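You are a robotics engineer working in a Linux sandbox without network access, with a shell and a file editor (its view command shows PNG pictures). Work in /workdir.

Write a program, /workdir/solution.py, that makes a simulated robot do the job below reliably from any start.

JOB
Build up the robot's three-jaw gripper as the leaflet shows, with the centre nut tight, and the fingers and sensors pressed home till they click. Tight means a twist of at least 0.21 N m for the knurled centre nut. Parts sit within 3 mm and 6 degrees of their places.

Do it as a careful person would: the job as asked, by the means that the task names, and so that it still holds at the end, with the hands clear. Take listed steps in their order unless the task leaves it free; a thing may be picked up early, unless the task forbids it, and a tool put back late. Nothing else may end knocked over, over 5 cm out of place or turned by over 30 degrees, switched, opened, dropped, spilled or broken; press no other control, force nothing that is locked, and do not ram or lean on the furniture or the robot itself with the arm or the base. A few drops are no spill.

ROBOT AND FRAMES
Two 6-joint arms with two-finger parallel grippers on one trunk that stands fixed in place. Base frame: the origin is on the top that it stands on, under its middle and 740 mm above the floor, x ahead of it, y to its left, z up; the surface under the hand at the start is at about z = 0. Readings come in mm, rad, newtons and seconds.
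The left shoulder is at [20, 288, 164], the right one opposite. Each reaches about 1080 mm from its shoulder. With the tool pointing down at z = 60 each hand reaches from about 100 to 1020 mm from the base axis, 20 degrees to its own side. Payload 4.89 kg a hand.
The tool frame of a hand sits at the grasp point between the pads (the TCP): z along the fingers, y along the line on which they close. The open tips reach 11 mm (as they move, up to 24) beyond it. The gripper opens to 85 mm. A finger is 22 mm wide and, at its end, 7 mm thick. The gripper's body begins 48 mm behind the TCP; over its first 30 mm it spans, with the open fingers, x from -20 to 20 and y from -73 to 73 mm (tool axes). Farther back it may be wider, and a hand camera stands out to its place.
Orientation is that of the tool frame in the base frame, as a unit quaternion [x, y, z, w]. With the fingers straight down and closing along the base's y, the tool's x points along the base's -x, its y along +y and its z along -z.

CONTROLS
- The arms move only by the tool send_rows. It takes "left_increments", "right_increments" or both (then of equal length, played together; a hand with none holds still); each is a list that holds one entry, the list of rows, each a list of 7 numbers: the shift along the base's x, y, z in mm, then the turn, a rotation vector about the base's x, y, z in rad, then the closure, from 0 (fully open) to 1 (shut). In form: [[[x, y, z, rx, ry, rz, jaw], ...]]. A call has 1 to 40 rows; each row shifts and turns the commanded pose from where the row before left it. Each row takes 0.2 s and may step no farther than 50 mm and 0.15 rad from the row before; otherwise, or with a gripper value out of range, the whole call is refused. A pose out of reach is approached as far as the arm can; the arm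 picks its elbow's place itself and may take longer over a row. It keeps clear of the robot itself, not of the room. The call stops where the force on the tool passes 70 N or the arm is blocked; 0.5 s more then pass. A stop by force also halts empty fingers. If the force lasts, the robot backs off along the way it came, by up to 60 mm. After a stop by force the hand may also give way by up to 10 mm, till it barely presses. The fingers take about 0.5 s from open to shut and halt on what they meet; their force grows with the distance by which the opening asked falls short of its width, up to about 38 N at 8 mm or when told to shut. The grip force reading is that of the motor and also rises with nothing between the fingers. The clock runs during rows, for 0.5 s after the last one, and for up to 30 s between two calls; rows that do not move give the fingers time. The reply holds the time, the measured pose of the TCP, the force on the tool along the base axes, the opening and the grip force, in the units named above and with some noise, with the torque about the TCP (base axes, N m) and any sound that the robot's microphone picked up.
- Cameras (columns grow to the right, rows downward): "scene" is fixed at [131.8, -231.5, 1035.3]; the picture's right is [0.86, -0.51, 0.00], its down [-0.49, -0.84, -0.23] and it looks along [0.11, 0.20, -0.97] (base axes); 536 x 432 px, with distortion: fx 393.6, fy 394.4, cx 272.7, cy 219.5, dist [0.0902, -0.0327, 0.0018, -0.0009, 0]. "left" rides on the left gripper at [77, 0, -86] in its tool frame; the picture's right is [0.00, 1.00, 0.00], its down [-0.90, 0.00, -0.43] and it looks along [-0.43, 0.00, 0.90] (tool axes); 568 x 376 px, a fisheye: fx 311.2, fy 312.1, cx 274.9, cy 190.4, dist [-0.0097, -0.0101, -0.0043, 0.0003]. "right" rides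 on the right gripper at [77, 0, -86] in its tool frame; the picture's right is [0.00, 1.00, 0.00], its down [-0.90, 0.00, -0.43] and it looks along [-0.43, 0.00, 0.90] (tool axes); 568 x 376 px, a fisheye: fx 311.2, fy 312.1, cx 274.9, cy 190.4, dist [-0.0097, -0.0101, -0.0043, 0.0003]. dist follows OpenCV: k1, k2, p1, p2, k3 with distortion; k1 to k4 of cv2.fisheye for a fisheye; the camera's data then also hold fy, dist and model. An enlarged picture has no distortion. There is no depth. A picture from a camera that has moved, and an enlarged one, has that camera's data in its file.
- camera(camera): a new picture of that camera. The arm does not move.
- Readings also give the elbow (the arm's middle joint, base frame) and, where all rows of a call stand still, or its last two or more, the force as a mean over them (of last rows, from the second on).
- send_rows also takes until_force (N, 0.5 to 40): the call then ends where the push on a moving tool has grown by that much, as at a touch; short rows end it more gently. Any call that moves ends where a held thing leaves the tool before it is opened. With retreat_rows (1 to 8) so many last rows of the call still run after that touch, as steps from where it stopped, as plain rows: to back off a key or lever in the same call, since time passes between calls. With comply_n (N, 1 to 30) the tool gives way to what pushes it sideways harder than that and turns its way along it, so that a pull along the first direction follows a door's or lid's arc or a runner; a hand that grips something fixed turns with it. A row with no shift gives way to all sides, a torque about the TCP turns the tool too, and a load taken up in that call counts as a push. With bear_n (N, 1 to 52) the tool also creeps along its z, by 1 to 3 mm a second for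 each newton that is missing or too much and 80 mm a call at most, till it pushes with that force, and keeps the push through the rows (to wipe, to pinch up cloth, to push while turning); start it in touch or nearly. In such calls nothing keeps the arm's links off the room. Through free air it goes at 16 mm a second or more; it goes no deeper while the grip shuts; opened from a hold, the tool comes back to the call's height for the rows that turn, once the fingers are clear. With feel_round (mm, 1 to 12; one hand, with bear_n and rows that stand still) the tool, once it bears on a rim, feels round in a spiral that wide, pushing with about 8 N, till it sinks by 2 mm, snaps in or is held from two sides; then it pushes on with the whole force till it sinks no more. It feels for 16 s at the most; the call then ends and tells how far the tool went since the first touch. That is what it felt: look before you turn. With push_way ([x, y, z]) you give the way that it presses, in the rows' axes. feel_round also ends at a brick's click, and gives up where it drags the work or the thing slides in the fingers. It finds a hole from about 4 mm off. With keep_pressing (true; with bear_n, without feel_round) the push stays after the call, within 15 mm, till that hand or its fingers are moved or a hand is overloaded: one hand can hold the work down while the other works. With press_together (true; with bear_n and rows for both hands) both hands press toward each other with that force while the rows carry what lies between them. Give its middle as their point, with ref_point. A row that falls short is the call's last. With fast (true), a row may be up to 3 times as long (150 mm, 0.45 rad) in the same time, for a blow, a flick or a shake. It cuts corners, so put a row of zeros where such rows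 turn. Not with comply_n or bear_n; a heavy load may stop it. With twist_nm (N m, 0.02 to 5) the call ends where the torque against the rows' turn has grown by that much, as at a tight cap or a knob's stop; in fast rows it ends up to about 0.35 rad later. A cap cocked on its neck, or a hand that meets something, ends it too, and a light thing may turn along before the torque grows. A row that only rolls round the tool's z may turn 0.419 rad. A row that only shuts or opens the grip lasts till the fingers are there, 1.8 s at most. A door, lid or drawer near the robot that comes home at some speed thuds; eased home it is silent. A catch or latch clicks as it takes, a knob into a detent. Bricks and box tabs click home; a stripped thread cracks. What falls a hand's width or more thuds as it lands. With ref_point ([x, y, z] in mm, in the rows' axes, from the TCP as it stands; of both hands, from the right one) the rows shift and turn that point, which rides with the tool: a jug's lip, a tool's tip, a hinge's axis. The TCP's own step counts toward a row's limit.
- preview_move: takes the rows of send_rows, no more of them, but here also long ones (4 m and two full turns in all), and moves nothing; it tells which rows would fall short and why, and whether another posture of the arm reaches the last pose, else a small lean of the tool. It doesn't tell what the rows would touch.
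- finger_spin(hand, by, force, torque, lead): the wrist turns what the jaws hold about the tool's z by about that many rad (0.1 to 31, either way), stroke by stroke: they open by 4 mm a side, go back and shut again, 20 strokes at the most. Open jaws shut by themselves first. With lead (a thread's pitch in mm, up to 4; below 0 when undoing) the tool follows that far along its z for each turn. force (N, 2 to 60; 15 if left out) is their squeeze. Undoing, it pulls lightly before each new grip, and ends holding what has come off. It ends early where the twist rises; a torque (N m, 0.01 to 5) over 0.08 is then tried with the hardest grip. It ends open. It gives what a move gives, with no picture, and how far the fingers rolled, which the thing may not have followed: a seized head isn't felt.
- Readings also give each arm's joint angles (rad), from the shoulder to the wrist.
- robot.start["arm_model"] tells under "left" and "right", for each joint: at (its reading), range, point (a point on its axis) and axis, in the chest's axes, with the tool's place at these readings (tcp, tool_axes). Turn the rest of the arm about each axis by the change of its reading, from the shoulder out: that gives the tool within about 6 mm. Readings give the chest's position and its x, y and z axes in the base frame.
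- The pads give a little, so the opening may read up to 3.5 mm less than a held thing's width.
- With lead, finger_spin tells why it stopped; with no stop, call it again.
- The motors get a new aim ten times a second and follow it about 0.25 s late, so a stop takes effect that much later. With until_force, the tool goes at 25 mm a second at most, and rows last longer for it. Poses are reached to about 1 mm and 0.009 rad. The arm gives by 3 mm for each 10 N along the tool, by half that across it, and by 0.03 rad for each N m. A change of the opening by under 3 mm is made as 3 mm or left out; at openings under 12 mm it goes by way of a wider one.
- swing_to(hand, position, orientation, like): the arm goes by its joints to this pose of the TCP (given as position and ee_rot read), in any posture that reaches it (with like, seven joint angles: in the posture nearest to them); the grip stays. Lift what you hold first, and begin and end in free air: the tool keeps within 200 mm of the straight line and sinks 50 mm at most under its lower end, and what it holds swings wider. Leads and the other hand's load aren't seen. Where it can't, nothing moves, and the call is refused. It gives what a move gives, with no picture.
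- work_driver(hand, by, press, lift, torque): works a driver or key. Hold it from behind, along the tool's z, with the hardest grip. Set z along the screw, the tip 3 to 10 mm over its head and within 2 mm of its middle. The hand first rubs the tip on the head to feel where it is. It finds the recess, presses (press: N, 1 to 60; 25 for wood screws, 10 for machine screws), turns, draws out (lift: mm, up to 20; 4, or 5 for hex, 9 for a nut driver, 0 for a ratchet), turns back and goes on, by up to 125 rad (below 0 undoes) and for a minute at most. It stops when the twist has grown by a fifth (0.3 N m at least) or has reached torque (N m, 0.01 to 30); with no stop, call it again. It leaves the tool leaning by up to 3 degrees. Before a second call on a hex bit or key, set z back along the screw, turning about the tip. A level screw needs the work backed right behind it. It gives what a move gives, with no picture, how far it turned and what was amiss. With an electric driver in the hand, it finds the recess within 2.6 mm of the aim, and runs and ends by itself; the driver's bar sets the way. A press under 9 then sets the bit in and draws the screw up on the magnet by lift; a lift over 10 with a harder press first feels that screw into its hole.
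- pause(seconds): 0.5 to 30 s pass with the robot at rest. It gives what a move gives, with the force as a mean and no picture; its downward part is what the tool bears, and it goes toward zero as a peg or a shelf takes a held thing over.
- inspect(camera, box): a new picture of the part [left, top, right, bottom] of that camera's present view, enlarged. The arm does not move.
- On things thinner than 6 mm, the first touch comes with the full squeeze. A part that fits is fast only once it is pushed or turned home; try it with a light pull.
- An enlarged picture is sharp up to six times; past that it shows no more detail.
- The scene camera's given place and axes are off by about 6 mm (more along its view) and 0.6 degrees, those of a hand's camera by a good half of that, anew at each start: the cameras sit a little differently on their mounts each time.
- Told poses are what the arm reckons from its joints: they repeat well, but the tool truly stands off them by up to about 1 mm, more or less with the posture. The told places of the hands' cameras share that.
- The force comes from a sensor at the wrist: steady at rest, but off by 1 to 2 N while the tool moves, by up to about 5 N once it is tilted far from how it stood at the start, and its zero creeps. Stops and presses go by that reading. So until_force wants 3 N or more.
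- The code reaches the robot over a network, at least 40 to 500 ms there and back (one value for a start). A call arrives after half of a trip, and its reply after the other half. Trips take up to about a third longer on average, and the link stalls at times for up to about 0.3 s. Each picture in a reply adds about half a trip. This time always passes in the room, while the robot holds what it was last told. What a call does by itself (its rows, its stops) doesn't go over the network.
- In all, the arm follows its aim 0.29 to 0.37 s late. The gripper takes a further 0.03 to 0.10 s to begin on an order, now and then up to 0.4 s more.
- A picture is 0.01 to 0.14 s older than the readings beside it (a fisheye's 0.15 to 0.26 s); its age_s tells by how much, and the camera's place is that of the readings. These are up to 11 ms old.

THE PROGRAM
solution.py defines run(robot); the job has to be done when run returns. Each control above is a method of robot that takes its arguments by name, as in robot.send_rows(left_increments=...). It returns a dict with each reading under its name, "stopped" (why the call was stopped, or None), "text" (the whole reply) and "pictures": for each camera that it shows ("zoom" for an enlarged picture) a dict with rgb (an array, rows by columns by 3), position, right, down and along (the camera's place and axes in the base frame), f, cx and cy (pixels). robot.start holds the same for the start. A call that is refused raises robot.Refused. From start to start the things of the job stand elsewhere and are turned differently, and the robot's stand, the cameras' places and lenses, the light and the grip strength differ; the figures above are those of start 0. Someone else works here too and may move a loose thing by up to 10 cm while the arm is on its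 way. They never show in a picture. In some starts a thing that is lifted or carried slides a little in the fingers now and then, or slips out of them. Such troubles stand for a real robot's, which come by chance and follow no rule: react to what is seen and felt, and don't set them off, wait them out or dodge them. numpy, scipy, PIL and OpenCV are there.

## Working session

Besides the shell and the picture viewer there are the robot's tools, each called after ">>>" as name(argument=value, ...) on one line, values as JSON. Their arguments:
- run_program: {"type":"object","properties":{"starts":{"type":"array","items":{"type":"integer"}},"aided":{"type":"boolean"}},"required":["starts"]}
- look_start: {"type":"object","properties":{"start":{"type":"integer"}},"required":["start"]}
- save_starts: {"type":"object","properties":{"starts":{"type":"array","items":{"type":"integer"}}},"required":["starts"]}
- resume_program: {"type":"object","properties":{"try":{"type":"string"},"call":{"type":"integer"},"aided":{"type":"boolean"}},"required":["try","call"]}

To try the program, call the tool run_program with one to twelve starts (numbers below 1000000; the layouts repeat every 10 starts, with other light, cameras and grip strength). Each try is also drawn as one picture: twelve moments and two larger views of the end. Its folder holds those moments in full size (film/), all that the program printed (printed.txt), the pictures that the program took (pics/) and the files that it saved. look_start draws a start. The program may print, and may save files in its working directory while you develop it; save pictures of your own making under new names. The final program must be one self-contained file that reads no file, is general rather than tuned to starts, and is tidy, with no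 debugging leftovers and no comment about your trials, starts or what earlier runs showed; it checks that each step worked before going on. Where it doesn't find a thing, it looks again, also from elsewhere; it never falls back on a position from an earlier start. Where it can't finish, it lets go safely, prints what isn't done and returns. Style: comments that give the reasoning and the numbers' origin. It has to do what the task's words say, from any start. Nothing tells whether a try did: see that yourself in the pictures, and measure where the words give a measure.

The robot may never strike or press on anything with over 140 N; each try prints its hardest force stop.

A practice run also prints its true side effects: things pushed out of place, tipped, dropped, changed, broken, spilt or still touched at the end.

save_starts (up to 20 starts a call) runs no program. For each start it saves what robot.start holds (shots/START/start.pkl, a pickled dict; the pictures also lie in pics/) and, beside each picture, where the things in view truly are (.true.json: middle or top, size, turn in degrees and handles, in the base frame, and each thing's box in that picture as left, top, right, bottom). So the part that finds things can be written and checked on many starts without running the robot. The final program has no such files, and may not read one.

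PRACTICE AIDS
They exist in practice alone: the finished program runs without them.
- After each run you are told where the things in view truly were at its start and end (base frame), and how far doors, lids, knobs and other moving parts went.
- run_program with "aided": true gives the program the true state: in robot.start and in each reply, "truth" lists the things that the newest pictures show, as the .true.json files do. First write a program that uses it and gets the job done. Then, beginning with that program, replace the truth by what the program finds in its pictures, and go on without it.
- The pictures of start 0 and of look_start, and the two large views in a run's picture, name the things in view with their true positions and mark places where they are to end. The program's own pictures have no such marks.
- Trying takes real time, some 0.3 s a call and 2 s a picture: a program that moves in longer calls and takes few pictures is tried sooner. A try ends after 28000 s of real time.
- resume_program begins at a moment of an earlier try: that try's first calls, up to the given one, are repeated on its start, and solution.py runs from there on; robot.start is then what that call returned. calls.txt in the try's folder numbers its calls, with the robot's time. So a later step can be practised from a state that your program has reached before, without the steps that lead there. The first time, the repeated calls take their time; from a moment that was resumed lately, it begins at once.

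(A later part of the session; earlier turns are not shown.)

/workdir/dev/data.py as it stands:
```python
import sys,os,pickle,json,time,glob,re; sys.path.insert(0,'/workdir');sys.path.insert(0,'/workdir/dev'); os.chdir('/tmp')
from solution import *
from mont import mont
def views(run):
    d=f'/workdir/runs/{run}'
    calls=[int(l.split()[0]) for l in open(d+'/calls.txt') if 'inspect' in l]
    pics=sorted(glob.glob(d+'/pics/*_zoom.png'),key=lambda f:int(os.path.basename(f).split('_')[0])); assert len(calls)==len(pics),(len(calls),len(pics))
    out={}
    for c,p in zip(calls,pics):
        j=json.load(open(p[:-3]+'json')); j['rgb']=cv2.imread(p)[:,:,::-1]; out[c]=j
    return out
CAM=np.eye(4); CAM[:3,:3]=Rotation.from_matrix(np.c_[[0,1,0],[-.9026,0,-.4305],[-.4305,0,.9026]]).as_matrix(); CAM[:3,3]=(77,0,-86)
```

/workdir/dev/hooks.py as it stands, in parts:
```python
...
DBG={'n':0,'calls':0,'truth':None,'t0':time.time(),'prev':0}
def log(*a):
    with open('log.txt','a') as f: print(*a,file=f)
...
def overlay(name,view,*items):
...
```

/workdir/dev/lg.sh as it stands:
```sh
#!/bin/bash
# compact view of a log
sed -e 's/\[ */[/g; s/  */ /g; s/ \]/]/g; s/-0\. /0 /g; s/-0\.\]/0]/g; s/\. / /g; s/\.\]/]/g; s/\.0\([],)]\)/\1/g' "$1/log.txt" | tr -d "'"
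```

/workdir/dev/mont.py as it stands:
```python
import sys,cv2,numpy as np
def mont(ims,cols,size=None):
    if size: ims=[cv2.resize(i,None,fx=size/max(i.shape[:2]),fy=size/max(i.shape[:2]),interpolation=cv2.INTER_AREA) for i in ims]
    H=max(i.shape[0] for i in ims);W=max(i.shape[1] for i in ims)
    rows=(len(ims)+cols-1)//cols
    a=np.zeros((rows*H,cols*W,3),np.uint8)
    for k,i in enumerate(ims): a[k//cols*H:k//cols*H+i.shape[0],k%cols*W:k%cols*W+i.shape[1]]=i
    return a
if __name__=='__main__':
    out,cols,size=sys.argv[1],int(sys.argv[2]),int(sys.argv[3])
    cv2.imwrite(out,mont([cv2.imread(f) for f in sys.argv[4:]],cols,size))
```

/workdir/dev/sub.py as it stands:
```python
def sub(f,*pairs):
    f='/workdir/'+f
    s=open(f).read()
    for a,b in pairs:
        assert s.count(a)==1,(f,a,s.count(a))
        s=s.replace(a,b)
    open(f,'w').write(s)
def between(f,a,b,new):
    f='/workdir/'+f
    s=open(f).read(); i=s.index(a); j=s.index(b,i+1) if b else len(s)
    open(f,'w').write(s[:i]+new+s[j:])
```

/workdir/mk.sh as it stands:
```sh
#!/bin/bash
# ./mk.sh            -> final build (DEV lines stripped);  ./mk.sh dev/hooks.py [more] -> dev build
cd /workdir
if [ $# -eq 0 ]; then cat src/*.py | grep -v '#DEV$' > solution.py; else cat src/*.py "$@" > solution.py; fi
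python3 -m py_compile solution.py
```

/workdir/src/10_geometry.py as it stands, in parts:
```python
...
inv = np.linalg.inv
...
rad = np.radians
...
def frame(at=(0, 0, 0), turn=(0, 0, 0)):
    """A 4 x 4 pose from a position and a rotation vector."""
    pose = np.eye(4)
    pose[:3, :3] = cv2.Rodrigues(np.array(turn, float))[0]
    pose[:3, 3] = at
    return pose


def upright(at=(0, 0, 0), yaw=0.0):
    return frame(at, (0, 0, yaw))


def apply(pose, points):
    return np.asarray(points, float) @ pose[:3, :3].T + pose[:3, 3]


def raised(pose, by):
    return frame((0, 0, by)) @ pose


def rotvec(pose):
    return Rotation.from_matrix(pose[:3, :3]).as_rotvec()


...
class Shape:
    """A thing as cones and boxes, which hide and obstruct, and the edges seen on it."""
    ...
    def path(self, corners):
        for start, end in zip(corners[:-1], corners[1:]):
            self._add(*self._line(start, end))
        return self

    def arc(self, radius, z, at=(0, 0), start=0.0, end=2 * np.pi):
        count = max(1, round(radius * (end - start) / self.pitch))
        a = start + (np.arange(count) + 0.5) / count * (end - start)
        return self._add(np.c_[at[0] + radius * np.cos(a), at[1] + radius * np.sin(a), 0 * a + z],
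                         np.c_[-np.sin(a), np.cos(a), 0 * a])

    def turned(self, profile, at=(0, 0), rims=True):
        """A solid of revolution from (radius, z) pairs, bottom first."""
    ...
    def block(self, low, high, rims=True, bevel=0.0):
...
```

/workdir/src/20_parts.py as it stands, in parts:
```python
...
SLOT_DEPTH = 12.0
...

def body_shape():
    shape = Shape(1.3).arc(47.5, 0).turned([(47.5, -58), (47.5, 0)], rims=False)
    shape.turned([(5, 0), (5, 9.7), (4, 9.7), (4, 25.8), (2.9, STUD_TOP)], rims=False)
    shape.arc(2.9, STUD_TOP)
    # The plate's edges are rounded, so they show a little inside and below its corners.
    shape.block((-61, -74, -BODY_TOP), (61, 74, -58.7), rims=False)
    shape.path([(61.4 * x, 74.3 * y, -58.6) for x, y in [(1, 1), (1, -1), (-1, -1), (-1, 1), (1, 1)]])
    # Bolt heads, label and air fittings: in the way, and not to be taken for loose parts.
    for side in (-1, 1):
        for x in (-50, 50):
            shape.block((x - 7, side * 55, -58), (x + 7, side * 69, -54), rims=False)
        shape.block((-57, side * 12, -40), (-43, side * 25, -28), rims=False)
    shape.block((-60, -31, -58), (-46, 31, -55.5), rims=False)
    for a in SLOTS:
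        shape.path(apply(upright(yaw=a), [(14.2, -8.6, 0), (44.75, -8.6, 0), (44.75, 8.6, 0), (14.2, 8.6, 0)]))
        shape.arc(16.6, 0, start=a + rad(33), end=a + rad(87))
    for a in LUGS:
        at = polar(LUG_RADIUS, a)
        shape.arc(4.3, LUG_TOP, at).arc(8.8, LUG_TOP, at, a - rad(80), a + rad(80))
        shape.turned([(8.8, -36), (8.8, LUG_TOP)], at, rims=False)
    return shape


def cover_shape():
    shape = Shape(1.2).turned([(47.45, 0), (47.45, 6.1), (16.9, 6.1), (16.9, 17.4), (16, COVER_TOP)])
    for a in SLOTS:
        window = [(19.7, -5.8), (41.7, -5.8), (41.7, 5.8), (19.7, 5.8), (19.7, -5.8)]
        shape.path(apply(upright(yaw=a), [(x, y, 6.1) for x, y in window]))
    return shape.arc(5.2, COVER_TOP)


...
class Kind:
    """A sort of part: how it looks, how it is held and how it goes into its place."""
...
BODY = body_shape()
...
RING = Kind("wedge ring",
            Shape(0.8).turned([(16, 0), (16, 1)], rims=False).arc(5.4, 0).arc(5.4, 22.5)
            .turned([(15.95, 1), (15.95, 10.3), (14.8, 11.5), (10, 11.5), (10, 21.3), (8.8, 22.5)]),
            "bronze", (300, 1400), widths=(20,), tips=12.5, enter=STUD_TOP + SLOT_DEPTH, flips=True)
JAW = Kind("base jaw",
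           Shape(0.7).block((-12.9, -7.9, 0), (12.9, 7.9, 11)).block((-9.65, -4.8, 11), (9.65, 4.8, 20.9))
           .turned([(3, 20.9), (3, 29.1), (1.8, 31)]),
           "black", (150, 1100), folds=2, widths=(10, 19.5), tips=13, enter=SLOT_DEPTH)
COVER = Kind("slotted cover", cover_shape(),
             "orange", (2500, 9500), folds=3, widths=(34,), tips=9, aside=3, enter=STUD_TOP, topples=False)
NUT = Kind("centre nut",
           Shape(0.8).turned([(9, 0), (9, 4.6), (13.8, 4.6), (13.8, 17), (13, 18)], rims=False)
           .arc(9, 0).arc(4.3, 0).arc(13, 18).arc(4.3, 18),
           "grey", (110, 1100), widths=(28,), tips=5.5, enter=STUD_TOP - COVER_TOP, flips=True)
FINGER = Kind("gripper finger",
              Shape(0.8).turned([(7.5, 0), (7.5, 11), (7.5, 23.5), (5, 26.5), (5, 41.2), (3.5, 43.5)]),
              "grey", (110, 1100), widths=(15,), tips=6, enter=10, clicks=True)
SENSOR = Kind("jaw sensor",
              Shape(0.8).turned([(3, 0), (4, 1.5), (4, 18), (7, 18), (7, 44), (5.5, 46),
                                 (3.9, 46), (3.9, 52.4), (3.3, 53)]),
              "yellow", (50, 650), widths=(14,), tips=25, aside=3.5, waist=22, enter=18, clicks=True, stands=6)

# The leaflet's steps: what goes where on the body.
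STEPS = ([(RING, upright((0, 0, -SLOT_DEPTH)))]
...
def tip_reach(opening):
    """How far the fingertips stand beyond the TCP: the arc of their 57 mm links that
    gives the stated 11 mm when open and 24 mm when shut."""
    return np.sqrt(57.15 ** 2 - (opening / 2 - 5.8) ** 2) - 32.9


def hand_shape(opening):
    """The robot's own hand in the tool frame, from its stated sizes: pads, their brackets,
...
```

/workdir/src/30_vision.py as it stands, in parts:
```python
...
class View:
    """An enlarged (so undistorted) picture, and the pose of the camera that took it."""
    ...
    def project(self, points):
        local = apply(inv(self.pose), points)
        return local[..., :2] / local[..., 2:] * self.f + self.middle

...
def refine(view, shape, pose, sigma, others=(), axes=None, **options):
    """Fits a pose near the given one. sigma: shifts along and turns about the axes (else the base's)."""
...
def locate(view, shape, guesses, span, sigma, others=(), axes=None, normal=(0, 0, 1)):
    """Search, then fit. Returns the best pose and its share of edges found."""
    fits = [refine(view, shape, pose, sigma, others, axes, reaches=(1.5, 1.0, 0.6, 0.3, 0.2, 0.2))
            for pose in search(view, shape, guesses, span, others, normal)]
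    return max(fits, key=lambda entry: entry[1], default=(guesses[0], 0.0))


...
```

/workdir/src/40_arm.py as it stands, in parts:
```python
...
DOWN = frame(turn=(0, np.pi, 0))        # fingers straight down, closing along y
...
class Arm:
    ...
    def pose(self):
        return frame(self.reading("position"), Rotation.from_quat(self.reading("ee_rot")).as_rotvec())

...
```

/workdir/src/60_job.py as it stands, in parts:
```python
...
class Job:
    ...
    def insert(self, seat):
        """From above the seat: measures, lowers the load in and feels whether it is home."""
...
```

View /tmp/m.png

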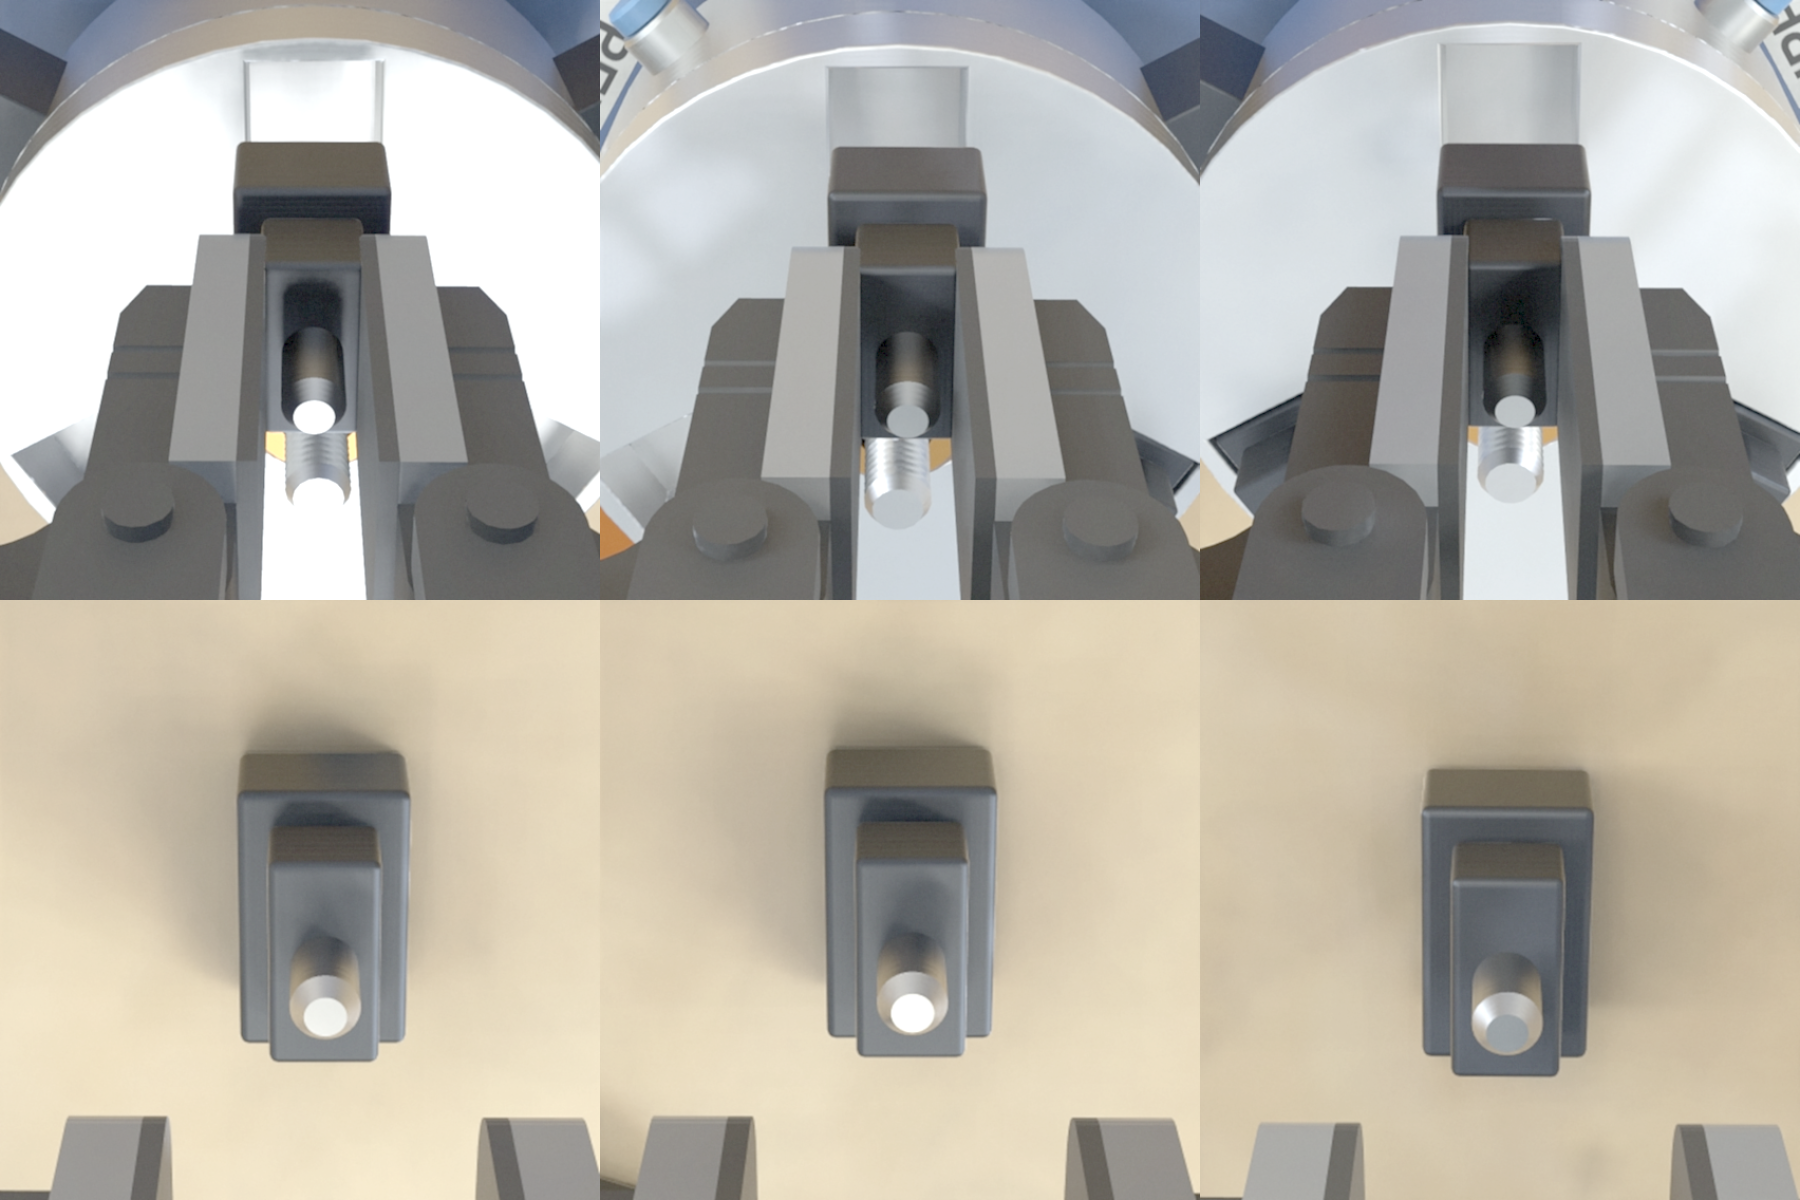

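```bash
cd /workdir && python3 - <<'E'
import sys; sys.path.insert(0,'/workdir/dev')
from sub import *
between('src/20_parts.py','JAW = Kind("base jaw"','COVER = Kind(','''JAW = Kind("base jaw",
           Shape(0.7).block((-13, -8, 0), (13, 8, 11), bevel=1).block((-9.8, -4.9, 9), (9.8, 4.9, 21), bevel=0.5)
           .path(oblong(-9.8, 9.8, 4.9, 11)).turned([(3, 21), (3, 29.1), (1.8, 31)]),
           "black", (150, 1100), folds=2, widths=(10, 19.5), tips=13, enter=SLOT_DEPTH)
''')
between('src/20_parts.py','SENSOR = Kind("jaw sensor"','# The leaflet\'s steps','''SENSOR = Kind("jaw sensor",
              Shape(0.8).turned([(2.7, 0), (3.9, 1.7), (3.9, 18.7)], rims=False).arc(3.9, 1.7)
              .turned([(7, 18.7), (7, 44), (5.5, 46), (3.8, 46), (3.8, 52.3), (3.4, 53)]),
              "yellow", (50, 650), widths=(14,), tips=25, aside=3.5, waist=22, enter=18, clicks=True, stands=6)

''')
sub('src/20_parts.py',
('def body_shape():','''def oblong(x0, x1, y, z):
    return [(x0, -y, z), (x1, -y, z), (x1, y, z), (x0, y, z), (x0, -y, z)]


def body_shape():'''),
('shape.path([(61.4 * x, 74.3 * y, -58.6) for x, y in [(1, 1), (1, -1), (-1, -1), (-1, 1), (1, 1)]])','shape.path(oblong(-61.4, 61.4, 74.3, -58.6))'),
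('[(14.2, -8.6, 0), (44.75, -8.6, 0), (44.75, 8.6, 0), (14.2, 8.6, 0)]','oblong(14.2, 44.75, 8.6, 0)[:4]'),
('''        window = [(19.7, -5.8), (41.7, -5.8), (41.7, 5.8), (19.7, 5.8), (19.7, -5.8)]
        shape.path(apply(upright(yaw=a), [(x, y, 6.1) for x, y in window]))
''','''        shape.path(apply(upright(yaw=a), oblong(19.7, 41.7, 5.8, 6.1)))
'''))
E
./mk.sh dev/hooks.py; cat dev/dims5.py | head -60; dev/lg.sh runs/011_start12 | cut -c1-200 | grep -E 'mount|table|gripped|in hand|touch|end|pressed|seated' | cut -c1-130; ls runs/011_start12 | grep hand | tr '\n' ' '
```

```text
from data import *
S=pickle.load(open('/tmp/S.pkl','rb'))
def jaw(d):
    return (Shape(0.7).block((-d[0],-d[1],0),(d[0],d[1],d[2]),bevel=d[3]).block((-d[4],-d[5],9),(d[4],d[5],d[6]),bevel=d[7])
      .path([(d[4]*x,d[5]*y,d[2]) for x,y in [(1,1),(1,-1),(-1,-1),(-1,1),(1,1)]]).turned([(d[8],d[6]),(d[8],d[9]),(d[10],d[11])]))
def sensor(d):
    return Shape(.8).turned([(d[0],0),(d[1],d[2]),(d[1],18),(d[3]-1,18)],rims=False).arc(d[1],d[2]).turned([(d[3],d[4]),(d[3],d[5]),(d[6],d[7]),(d[8],d[7]),(d[8],d[9]),(d[10],d[11])])
def finger(d):
    return Shape(.8).turned([(d[0],d[8]),(d[0],d[1]),(d[0],d[2]),(d[3],d[4]),(d[3],d[5]),(d[6],d[7])])
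def score(sh,data):
    tot=[]
    for v,p,o in data:
        _,px,n=v.outline(sh,p,o); w=max(.3*v.scale(p[:3,3]),2.2); m,s=v.nearest_edges(px,n,w); tot.append(np.mean(s*np.exp(-(m/(.45*w))**2)))
    return np.mean(tot)
for name,f,d in (('base jaw',jaw,[13,8,11,.7,9.8,4.9,21,.7,3,29.1,1.8,31]),('jaw sensor',sensor,[3,4,1.5,7,18.5,44,5.5,46,3.9,52.4,3.3,53]),('gripper finger',finger,[7.5,11,23.5,5,26.5,41.2,3.5,43.5,0])):
    d=np.array(d,float); data=S[name]
    for it,st in enumerate((.4,.3,.2,.15,.1,.1,.05)):
        sh=f(d); sc=[]
        for e in data:
            z=e[1][2,3]; e[1],s=refine(e[0],sh,e[1],(3,3,.05,.001,.001,.05),e[2]); sc.append(s)
        if it in (0,6): print(name,d.round(2),np.round(sc,2))
        best=score(sh,data)
        for i in range(len(d)):
            for sg in (1,-1):
                e=d.copy(); e[i]+=sg*st; s=score(f(e),data)
                if s>best: best,d=s,e; break
    if name!='gripper finger':
        for i in ((4,5,7,11) if name=='base jaw' else (1,3)):
            DBG['calls']+=1; overlay('x',data[i][0],(sh,data[i][1],data[i][2]))
            c=data[i][0].project(apply(data[i][1],(0,0,14 if name=='base jaw' else 28))).astype(int); h=150 if i%2 else 190
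            im=cv2.imread('/tmp/o%04d_x.jpg'%DBG['calls'])[max(0,c[1]-h):c[1]+h,c[0]-h*2//3:c[0]+h*2//3]
            IM=globals().setdefault('IM',[]); IM.append(cv2.resize((255*(im/255.)**.6).astype(np.uint8),(440,660),interpolation=cv2.INTER_CUBIC))
cv2.imwrite('/workdir/v/m.jpg',mont(IM,3))
left mount [1.5 -1.1 5.3] r[0.1 0.3 -0.2] body [260.3 0.5 67.8] r[0 0 -0.1] 0.9203173 [-0.08 -0.01 -0.23 -0.05 0.08 -0.05 0.18 -0.
right mount [0.9 0.5 0.4] r[0 -0.2 0.1] body [260.9 -0.1 67.9] r[0 0 -0.1] 0.8838755 [0.08 -0.04 -0.08 -0.09 -0.03 0.02 0 0.02 0 0
wedge ring right table [236.3 91.8 -0.7] r[0 0 0] 0.88 hold [0 0 36.6] r[0 0 90]
 gripped 20.0 26.6 [0.3 0.2 1.5] [0.2 -0.4 -0.2] r[-0.5 0 0]
 in hand [1.3 -0.2 -0.5] r[0.2 -0.3 0] 0.7 | slid [1.3 0.1 -1.1] r[-0.2 -0.3 0.3] 0.77 20.0
 touch [-0.1 0.7 -1.1] r[0.1 -0.2 0] [-0.3 0.1 1] call 42
 end [-0.1 0.7 -1.1] r[0.1 -0.2 0] [-0.3 0.1 1] 
 seated [-0.4 0.5 -0.5] r[0 0 0] 0.71
base jaw right table [159.9 150.3 0] r[0 0 105.5] 0.76 hold [0 0 37.2] r[0 0 0]
 gripped 9.9 27.0 [0.3 0.4 0.6] [0 0.1 -0.3] r[-0.2 -0.1 -0.2]
 in hand [0.2 0.2 -0.2] r[-0.1 -1.3 -0.3] 0.56 | slid [1.1 0.1 -2.2] r[-0.2 -0.1 -0.3] 0.71 9.9
 touch [0.4 -0.4 8.7] r[-0.1 0.1 0.1] [0.1 0.3 -0.1] call 61
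 #62 t=145 send_rows: the right tool went since the first touch: [-1.9, -0.7, 0] | stopped in row 2 (right hand): it sank and bear
 pressed [290.5 -0.6 93.3] r[-178.9 -0.4 -0.4] [0.2 0.3 1.4]
 end [2 -0.4 -2.3] r[-1.5 0.3 -0.1] [0.2 0.3 1.4] 
 seated [0.9 1 0.6] r[1.8 -0.1 0.2] 0.58
base jaw right table [252.4 175.8 -0.2] r[0 0 67] 0.77 hold [0 0 37.2] r[0 0 0]
 gripped 9.9 27.5 [-0.1 -0.1 0.8] [-0.6 0.7 -0.1] r[0.3 0.2 0]
 in hand [0.6 1.3 -0.2] r[-0.2 -1.1 -0.3] 0.48 | slid [1.4 1.3 -1.9] r[-0.1 0 -0.7] 0.67 9.9
 touch [0.4 0.1 -1.7] r[0.2 0.2 -0.1] [0 0 1.3] call 85
 end [0.4 0.1 -1.7] r[0.2 0.2 -0.1] [0 0 1.3] 
 seated [-1.4 0.6 2.9] r[1.6 -1.3 0.6] 0.6
base jaw right table [206.1 193.1 0.1] r[0 0 118.3] 0.74 hold [0 0 37.2] r[0 0 0]
 gripped 9.9 26.9 [-0.1 0.1 1] [-0.5 -0.2 -0.3] r[0.1 0.1 -0.2]
 in hand [1.4 -1.1 -0.1] r[0 -1.6 -0.4] 0.48 | slid [3.8 -1.1 -5.5] r[0.1 1.8 0] 0.68 9.9
 touch [-0.1 0 7.2] r[-0.1 0 -0.3] [0.2 0.1 1.2] call 109
 #110 t=243 send_rows: the right tool went since the first touch: [1.6, 2.8, -12.6] | stopped in row 2 (right hand): it sank and b
 pressed [243.6 -27.4 93.3] r[-88.9 154.7 0] [-0.2 -0.2 1.9]
 end [3 -0.3 -5.4] r[-0.6 0.3 -0.3] [-0.2 -0.2 1.9] 
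 seated [-1 0.7 0.5] r[0.3 0.1 0.5] 0.62
slotted cover left table [194.8 -135.1 -0.6] r[0 0 16.2] 0.79 hold [3 0 32.1] r[0 0 180]
 gripped 34.0 26.7 [0.1 0.4 0.9] [0.3 0.1 0.5] r[0.1 0 -0.1]
 in hand [-0.3 -0.5 -0.3] r[0.2 -0.1 0.5] 0.87 | slid [-0.3 -0.5 -0.3] r[0.2 0 0.5] 0.88 34.0
 touch [-0.4 0.1 0.4] r[-0.1 0 0.3] [0.2 0.9 1.1] call 131
 end [-0.4 0.1 0.4] r[-0.1 0 0.3] [0.2 0.9 1.1] 
 seated [-0.3 -0.1 -0.3] r[0 -0.1 0.2] 0.85
centre nut right table [103.1 119.9 -0.4] r[0 0 0] 0.93 hold [0 0 29.2] r[0 0 -150]
 gripped 28.0 27.1 [0 0.6 0.6] [0.4 -0.6 0.1] r[-0.3 0 0]
 in hand [0.2 0.4 0.1] r[-0.1 -0.1 0] 0.98 | slid [0.1 0.3 0.1] r[-0.1 0 0] 0.98 28.0
 touch [-0.1 -0.1 7.2] r[0.2 -0.1 -0.2] [-0.2 0.8 1] call 154
 seated [0.1 0.2 -0.5] r[0.5 0.2 0] 0.79
gripper finger right table [318.7 -213.2 0.1] r[0 0 0] 0.89 hold [0 0 30.2] r[0 0 30]
 gripped 14.8 26.7 [0.2 0.5 0.7] [-0.5 -0.2 0.1] r[-0.1 0.1 -0.1]
 in hand [-0.9 -0.5 -0.3] r[0.1 0.2 0] 0.57 | slid [-0.7 -0.4 -0.8] r[-0.1 0.5 0] 0.57 14.8
 touch [-0.3 -0.2 1.1] r[0.1 0 0.1] [-0.2 0.4 2] call 179
 #180 t=535 send_rows: heard: snap
 pressed [290.6 0.1 98.3] r[-179.9 0 -0.4] [-1.4 -1.9 29.9]
 end [-0.7 -0.1 -8.7] r[-0.1 0.2 0.1] [0.2 1 5.5] heard: snap
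 seated [0.2 0.4 1.2] r[0.1 -0.3 0] 0.84
gripper finger left table [299.8 -256.3 -0.1] r[0 -0.1 0] 0.93 hold [0 0 30.2] r[0 0 -60]
 gripped 14.8 26.8 [0.5 0.4 0.8] [0.6 -0.4 -0.1] r[-0.2 -0.2 0]
 in hand [0.7 0.1 -0.2] r[0.6 -0.6 0] 0.67 | slid [2.1 -1.8 -6.8] r[-21.6 -11.9 -1.7] 0.48 14.8
 touch [-0.1 0 0.8] r[-0.1 -0.2 -0.3] [0.1 0.6 2.3] call 205
 #206 t=590 send_rows: heard: snap
 pressed [244.7 26.6 98.2] r[90.3 155.1 -0.9] [-0.4 3.7 31.5]
 end [0.7 -1.1 -9.3] r[-0.3 -0.3 -0.3] [1.6 -2.1 4] heard: snap
 seated [-0.6 0.6 0.5] r[-0.1 -0.1 0] 0.9
gripper finger left table [218.8 -361.9 -0.3] r[-0.1 0 0] 0.91 hold [0 0 30.2] r[0 0 -120]
 gripped 14.8 26.7 [0.1 0.6 1.1] [0 -0.1 0.1] r[-0.3 0.1 -0.1]
 in hand [-0.9 -1 -0.4] r[0 -0.3 0] 0.66 | slid [-1 -1.2 -0.8] r[0.3 -0.4 0] 0.66 14.8
 touch [-0.2 0 0.8] r[0.2 0.3 -0.1] [-0.1 0.6 2.1] call 231
 #232 t=641 send_rows: heard: snap
 pressed [243.9 -28.6 98.2] r[89.7 -156.1 0.2] [-4.6 4.1 29.4]
 end [0 0.1 -9] r[0.2 0.3 -0.1] [1 -0.6 4.5] heard: snap
 seated [0.4 0.4 1] r[-0.3 0.1 0] 0.9
jaw sensor right table [186.7 285.6 5.9] r[0 0 0] 0.71 hold [0 -3.5 49.2] r[0 0 90]
 gripped 14.0 27.1 [0.4 0.6 0.4] [0.2 -0.2 0.1] r[0.2 0 0]
 in hand [-0.5 0.2 0] r[0.9 0.2 0] 0.54 | slid [-0.4 3.4 -7.8] r[-4.6 0.1 -0.2] 0.55 14.0
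 touch [0.2 0 0.8] r[-0.1 0 0.3] [0 0.7 1.8] call 259
 #260 t=703 send_rows: heard: snap
 pressed [291.3 53.4 80.1] r[-155 -89.8 -1.4] [-3.8 -1.8 28.8]
 end [-0.1 -0.9 -5] r[-0.4 0.1 0.3] [3.9 3.4 1.1] heard: snap
 seated [0.3 -0.6 0.1] r[-0.5 0 0] 0.76
jaw sensor left table [189.2 330.1 5.6] r[0 0 0] 0.8 hold [5 -8.7 50.4] r[16.7 -9.7 119.1]
 gripped 13.6 27.7 [-0.3 1 0.6] [-0.4 -0.3 -0.1] r[-0.3 0.3 0]
 in hand [0.6 0 -0.2] r[-0.2 0.7 -0.4] 0.57 | slid [-1.2 3.4 -4.7] r[-4 -1.5 -1.6] 0.61 13.6
 touch [0.3 -0.1 16.4] r[0.2 0.1 -0.3] [-0.9 0.6 0.5] call 297
 #298 t=775 send_rows: the left tool went since the first touch: [-0.1, 0.2, -17.3] | heard: snap | stopped in row 2 (left hand): 
 pressed [293.7 -58.3 85.6] r[-147.2 84.8 22] [-0.5 0.3 1.5]
 end [-0.5 1 -0.7] r[1.2 1 -0.3] [-0.5 0.3 1.5] heard: snap
 seated [0.2 0 -0.2] r[-0.2 -0.1 0] 0.82
o0039_hand.jpg o0058_hand.jpg o0081_hand.jpg o0106_hand.jpg o0128_hand.jpg o0151_hand.jpg o0176_hand.jpg o0201_hand.jpg o0225_hand.jpg o0256_hand.jpg o0294_hand.jpg 
```

```bash
cd /workdir && cat > dev/t_hand.py <<'E'
from data import *
K=[RING,JAW,JAW,JAW,COVER,NUT,FINGER,FINGER,FINGER,SENSOR,SENSOR]
def cases(run):
    V=views(run); d=f'/workdir/runs/{run}'
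    snap=pickle.load(open(d+'/snap01.pkl','rb'))
    L=open(d+'/log.txt').read()
    tab=re.findall(r'(left|right) table .* hold \[(.*?)\] r\[(.*?)\]',L); op=re.findall(r'gripped ([\d.]+) .*?\] \[(.*?)\] r\[(.*?)\]',L)
    calls=sorted(int(os.path.basename(f)[1:5]) for f in glob.glob(d+'/o*_hand.jpg'))
    A=lambda s:np.array(s.split(),float)
    for k,c,t,o in zip(K,calls,tab,op):
        mount,body,_,cam=snap['arms'][t[0]]
        v=View(V[c],mount); T=v.pose@inv(cam@mount)
        hold=frame(A(t[1]),rad(A(t[2])))@DOWN@frame(A(o[1]),rad(A(o[2])))
        yield k,c,v,T,inv(hold),float(o[0]),body
if __name__=='__main__':
    IM=[]
    for run in ('011_start10','011_start12'):
        for k,c,v,T,held,op,body in cases(run):
            if k not in (JAW,SENSOR): continue
            hand=[(hand_shape(op+2.5),T)]
            known=T@held
            pads=T@frame((0,0,tip_reach(op)-5))
            g=[raised(known,-s) for s in (0,3,6)]
            p,s=locate(v,k.shape,g,5,(2,1.5,3,.01,.1,.05),hand,pads,pads[:3,2])
            b,sb=refine(v,BODY,body,(3,3,3,.001,.001,.002),hand+[(k.shape,p)],reaches=(1.5,1,.6,.3,.2,.2))
            print(run,k.name,c,'shift in tool',(T[:3,:3].T@(p-known)[:3,3]).round(1),np.degrees(T[:3,:3].T@rotvec(p@inv(known))).round(1),round(s,2),'body',(T[:3,:3].T@(b-body)[:3,3]).round(1),round(sb,2))
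            if k is JAW:
                DBG['calls']+=1; overlay('x',v,(k.shape,p,hand))
                cc=v.project(apply(T,(0,0,20))).astype(int)
                im=cv2.imread('/tmp/o%04d_x.jpg'%DBG['calls'])[cc[1]-170:cc[1]+150,cc[0]-110:cc[0]+110]
                IM.append(cv2.resize((255*(im/255.)**.6).astype(np.uint8),(440,640),interpolation=cv2.INTER_CUBIC))
    cv2.imwrite('/tmp/m.jpg',mont(IM,3))
E
python3 dev/t_hand.py
```

```text
011_start10 base jaw 58 shift in tool [0.2 1.  1.4] [0.2 0.2 0.4] 0.74 body [-0.3  0.   0.6] 0.47
011_start10 base jaw 78 shift in tool [-0.6  0.7  2.3] [-0.3  0.6 -0.6] 0.65 body [ 0.4 -0.   0. ] 0.73
011_start10 base jaw 98 shift in tool [-1.6  1.6  4.8] [-0.3  0.2 -0.3] 0.68 body [ 0.3  0.2 -0.1] 0.75
011_start10 jaw sensor 250 shift in tool [0.6 0.9 3.1] [0.4 0.1 0. ] 0.83 body [ 0.4 -0.3  0.1] 0.62
011_start10 jaw sensor 277 shift in tool [0.5 1.4 0.7] [-0.   0.5  0.1] 0.77 body [ 0.2 -0.4 -0.8] 0.66
011_start12 base jaw 58 shift in tool [-2.4  0.1  2. ] [0.2 0.8 0.4] 0.63 body [-0.2 -0.2  0.2] 0.47
011_start12 base jaw 81 shift in tool [-2.1  0.5  3.5] [-0.1  1.9  0.6] 0.58 body [ 0.4 -0.2 -0.4] 0.75
011_start12 base jaw 106 shift in tool [-3.6 -0.3  4.6] [-0.1  2.4 -0.3] 0.62 body [ 0.4  0.2 -0.2] 0.7
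011_start12 jaw sensor 256 shift in tool [-0.5 -0.3 -0. ] [-0.1 -0.1 -0. ] 0.65 body [ 0.5 -0.2  0.1] 0.53
011_start12 jaw sensor 294 shift in tool [0.  0.7 0.4] [-0.3  0.6  2.2] 0.7 body [ 0.6 -0.1 -0.2] 0.73
```

View /tmp/m.jpg

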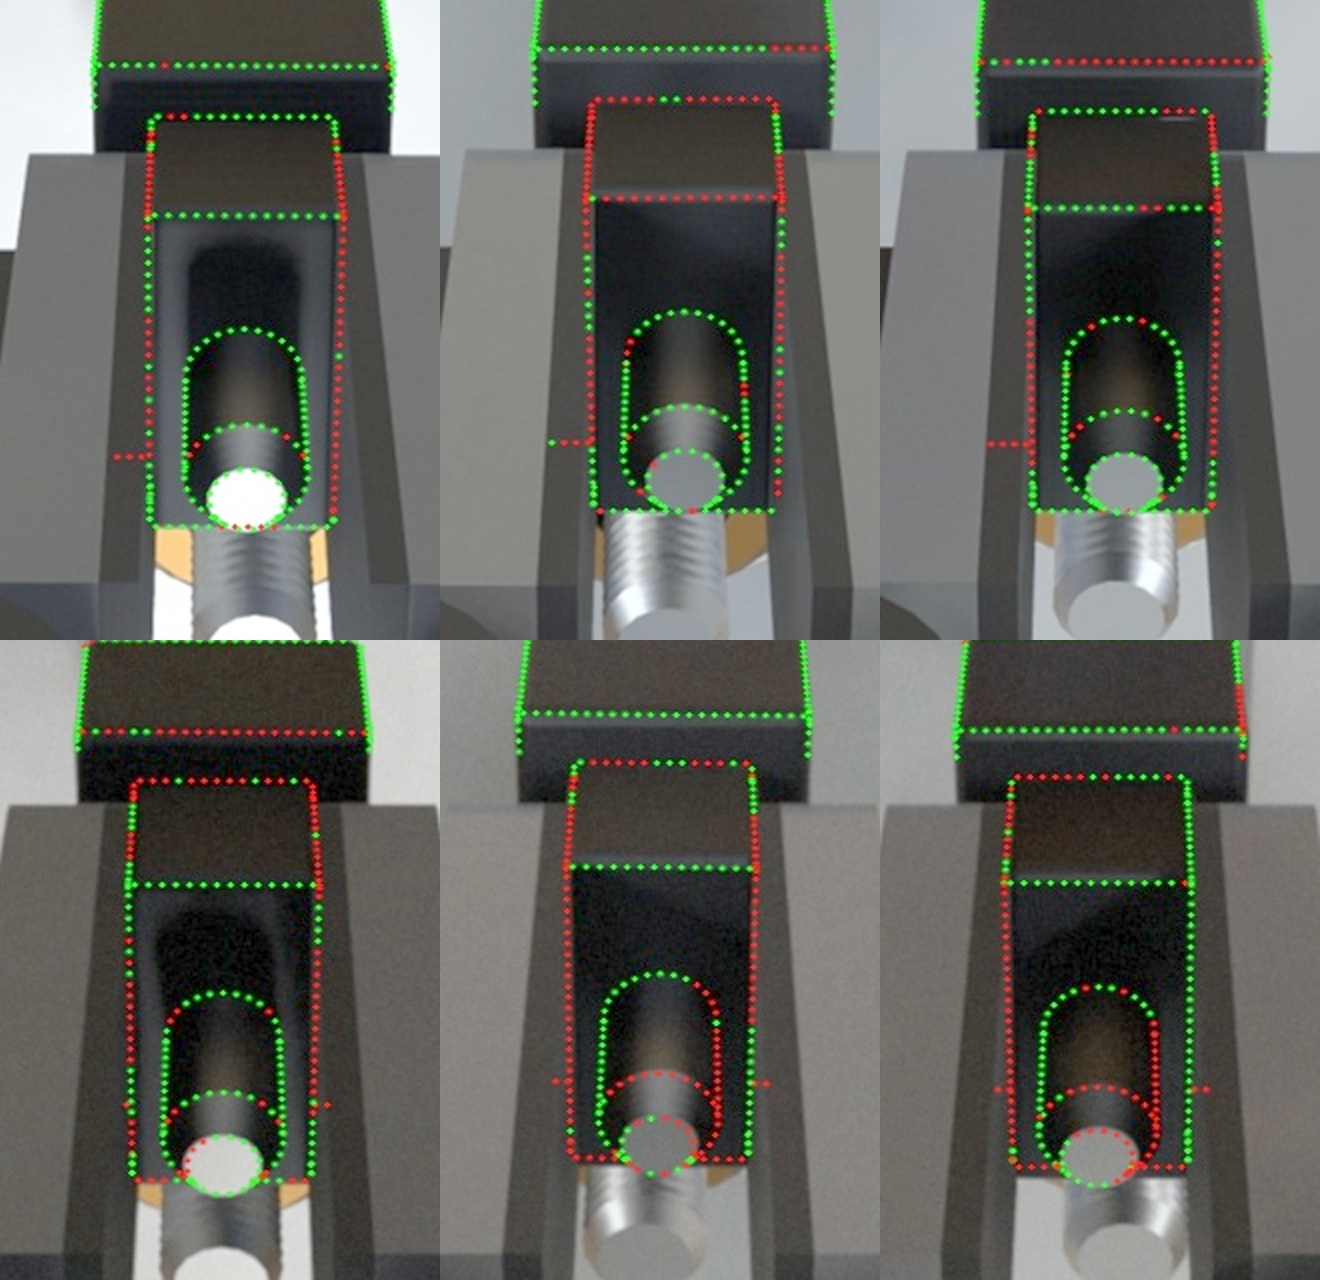

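```bash
cd /workdir && dev/lg.sh runs/013_start10 | cut -c1-200 | tail -32; cat dev/t_survey.py | head -40
```

```text
 #175 t=488 send_rows: stopped in row 40 (right hand): the torque grew by the amount asked; the commanded pose is now the measured one
 #179 t=495 send_rows: stopped in row 8 (right hand): the torque grew by the amount asked; the commanded pose is now the measured one
 #183 t=500 send_rows: stopped in row 3 (right hand): the torque grew by the amount asked; the commanded pose is now the measured one
 #187 t=506 send_rows: stopped in row 8 (right hand): the torque grew by the amount asked; the commanded pose is now the measured one
 #191 t=511 send_rows: stopped in row 4 (right hand): the torque grew by the amount asked; the commanded pose is now the measured one
 #195 t=517 send_rows: stopped in row 5 (right hand): the torque grew by the amount asked; the commanded pose is now the measured one
 #199 t=522 send_rows: stopped in row 3 (right hand): the torque grew by the amount asked; the commanded pose is now the measured one
import sys,os,pickle,json,time; sys.path.insert(0,'/workdir'); os.chdir('/tmp')
from solution import *
import solution
for s in range(10,20):
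    d=pickle.load(open(f'/workdir/runs/010_start{s}/survey.pkl','rb'))
    views=[View(d[k],np.eye(4)) for k in ('left','right')]
    j=Job.__new__(Job); j.bench=Bench([np.array([60,420.]),np.array([60,-420.])]); t=time.time()
    j.bench.find_fixtures(views); j.bench.survey(views)
    print(s,j.bench.body[:2,3].round(),len(j.bench.furniture.cones),[(p.kind.name.split()[-1],*p.heart[:2].round().astype(int).tolist()) for p in j.bench.loose],round(time.time()-t,1))
t=time.time(); print(len(hand_points(30)), j.bench.clearance(tool((200,100,40)),30), time.time()-t)
t=time.time(); print(j.bench.clearance(tool((200,100,40)),30), time.time()-t)
for k in (FINGER,JAW,NUT):
  for r in k.rests()[1:]:
    for h,w,u in list(holds(Part(k,r)))[:4:2]:
        g=r@h; print(k.name,ps(r),'w',round(w,1),'tool z',g[:3,2],'x',g[:3,0],'cam',apply(g,(77,0,-86)),'min z',apply(g,hand_points(round(w)))[:,2].min().round(1),'upright minz',(apply(h,hand_points(round(w)))@u).min().round(1),np.linalg.det(h).round(2))
```

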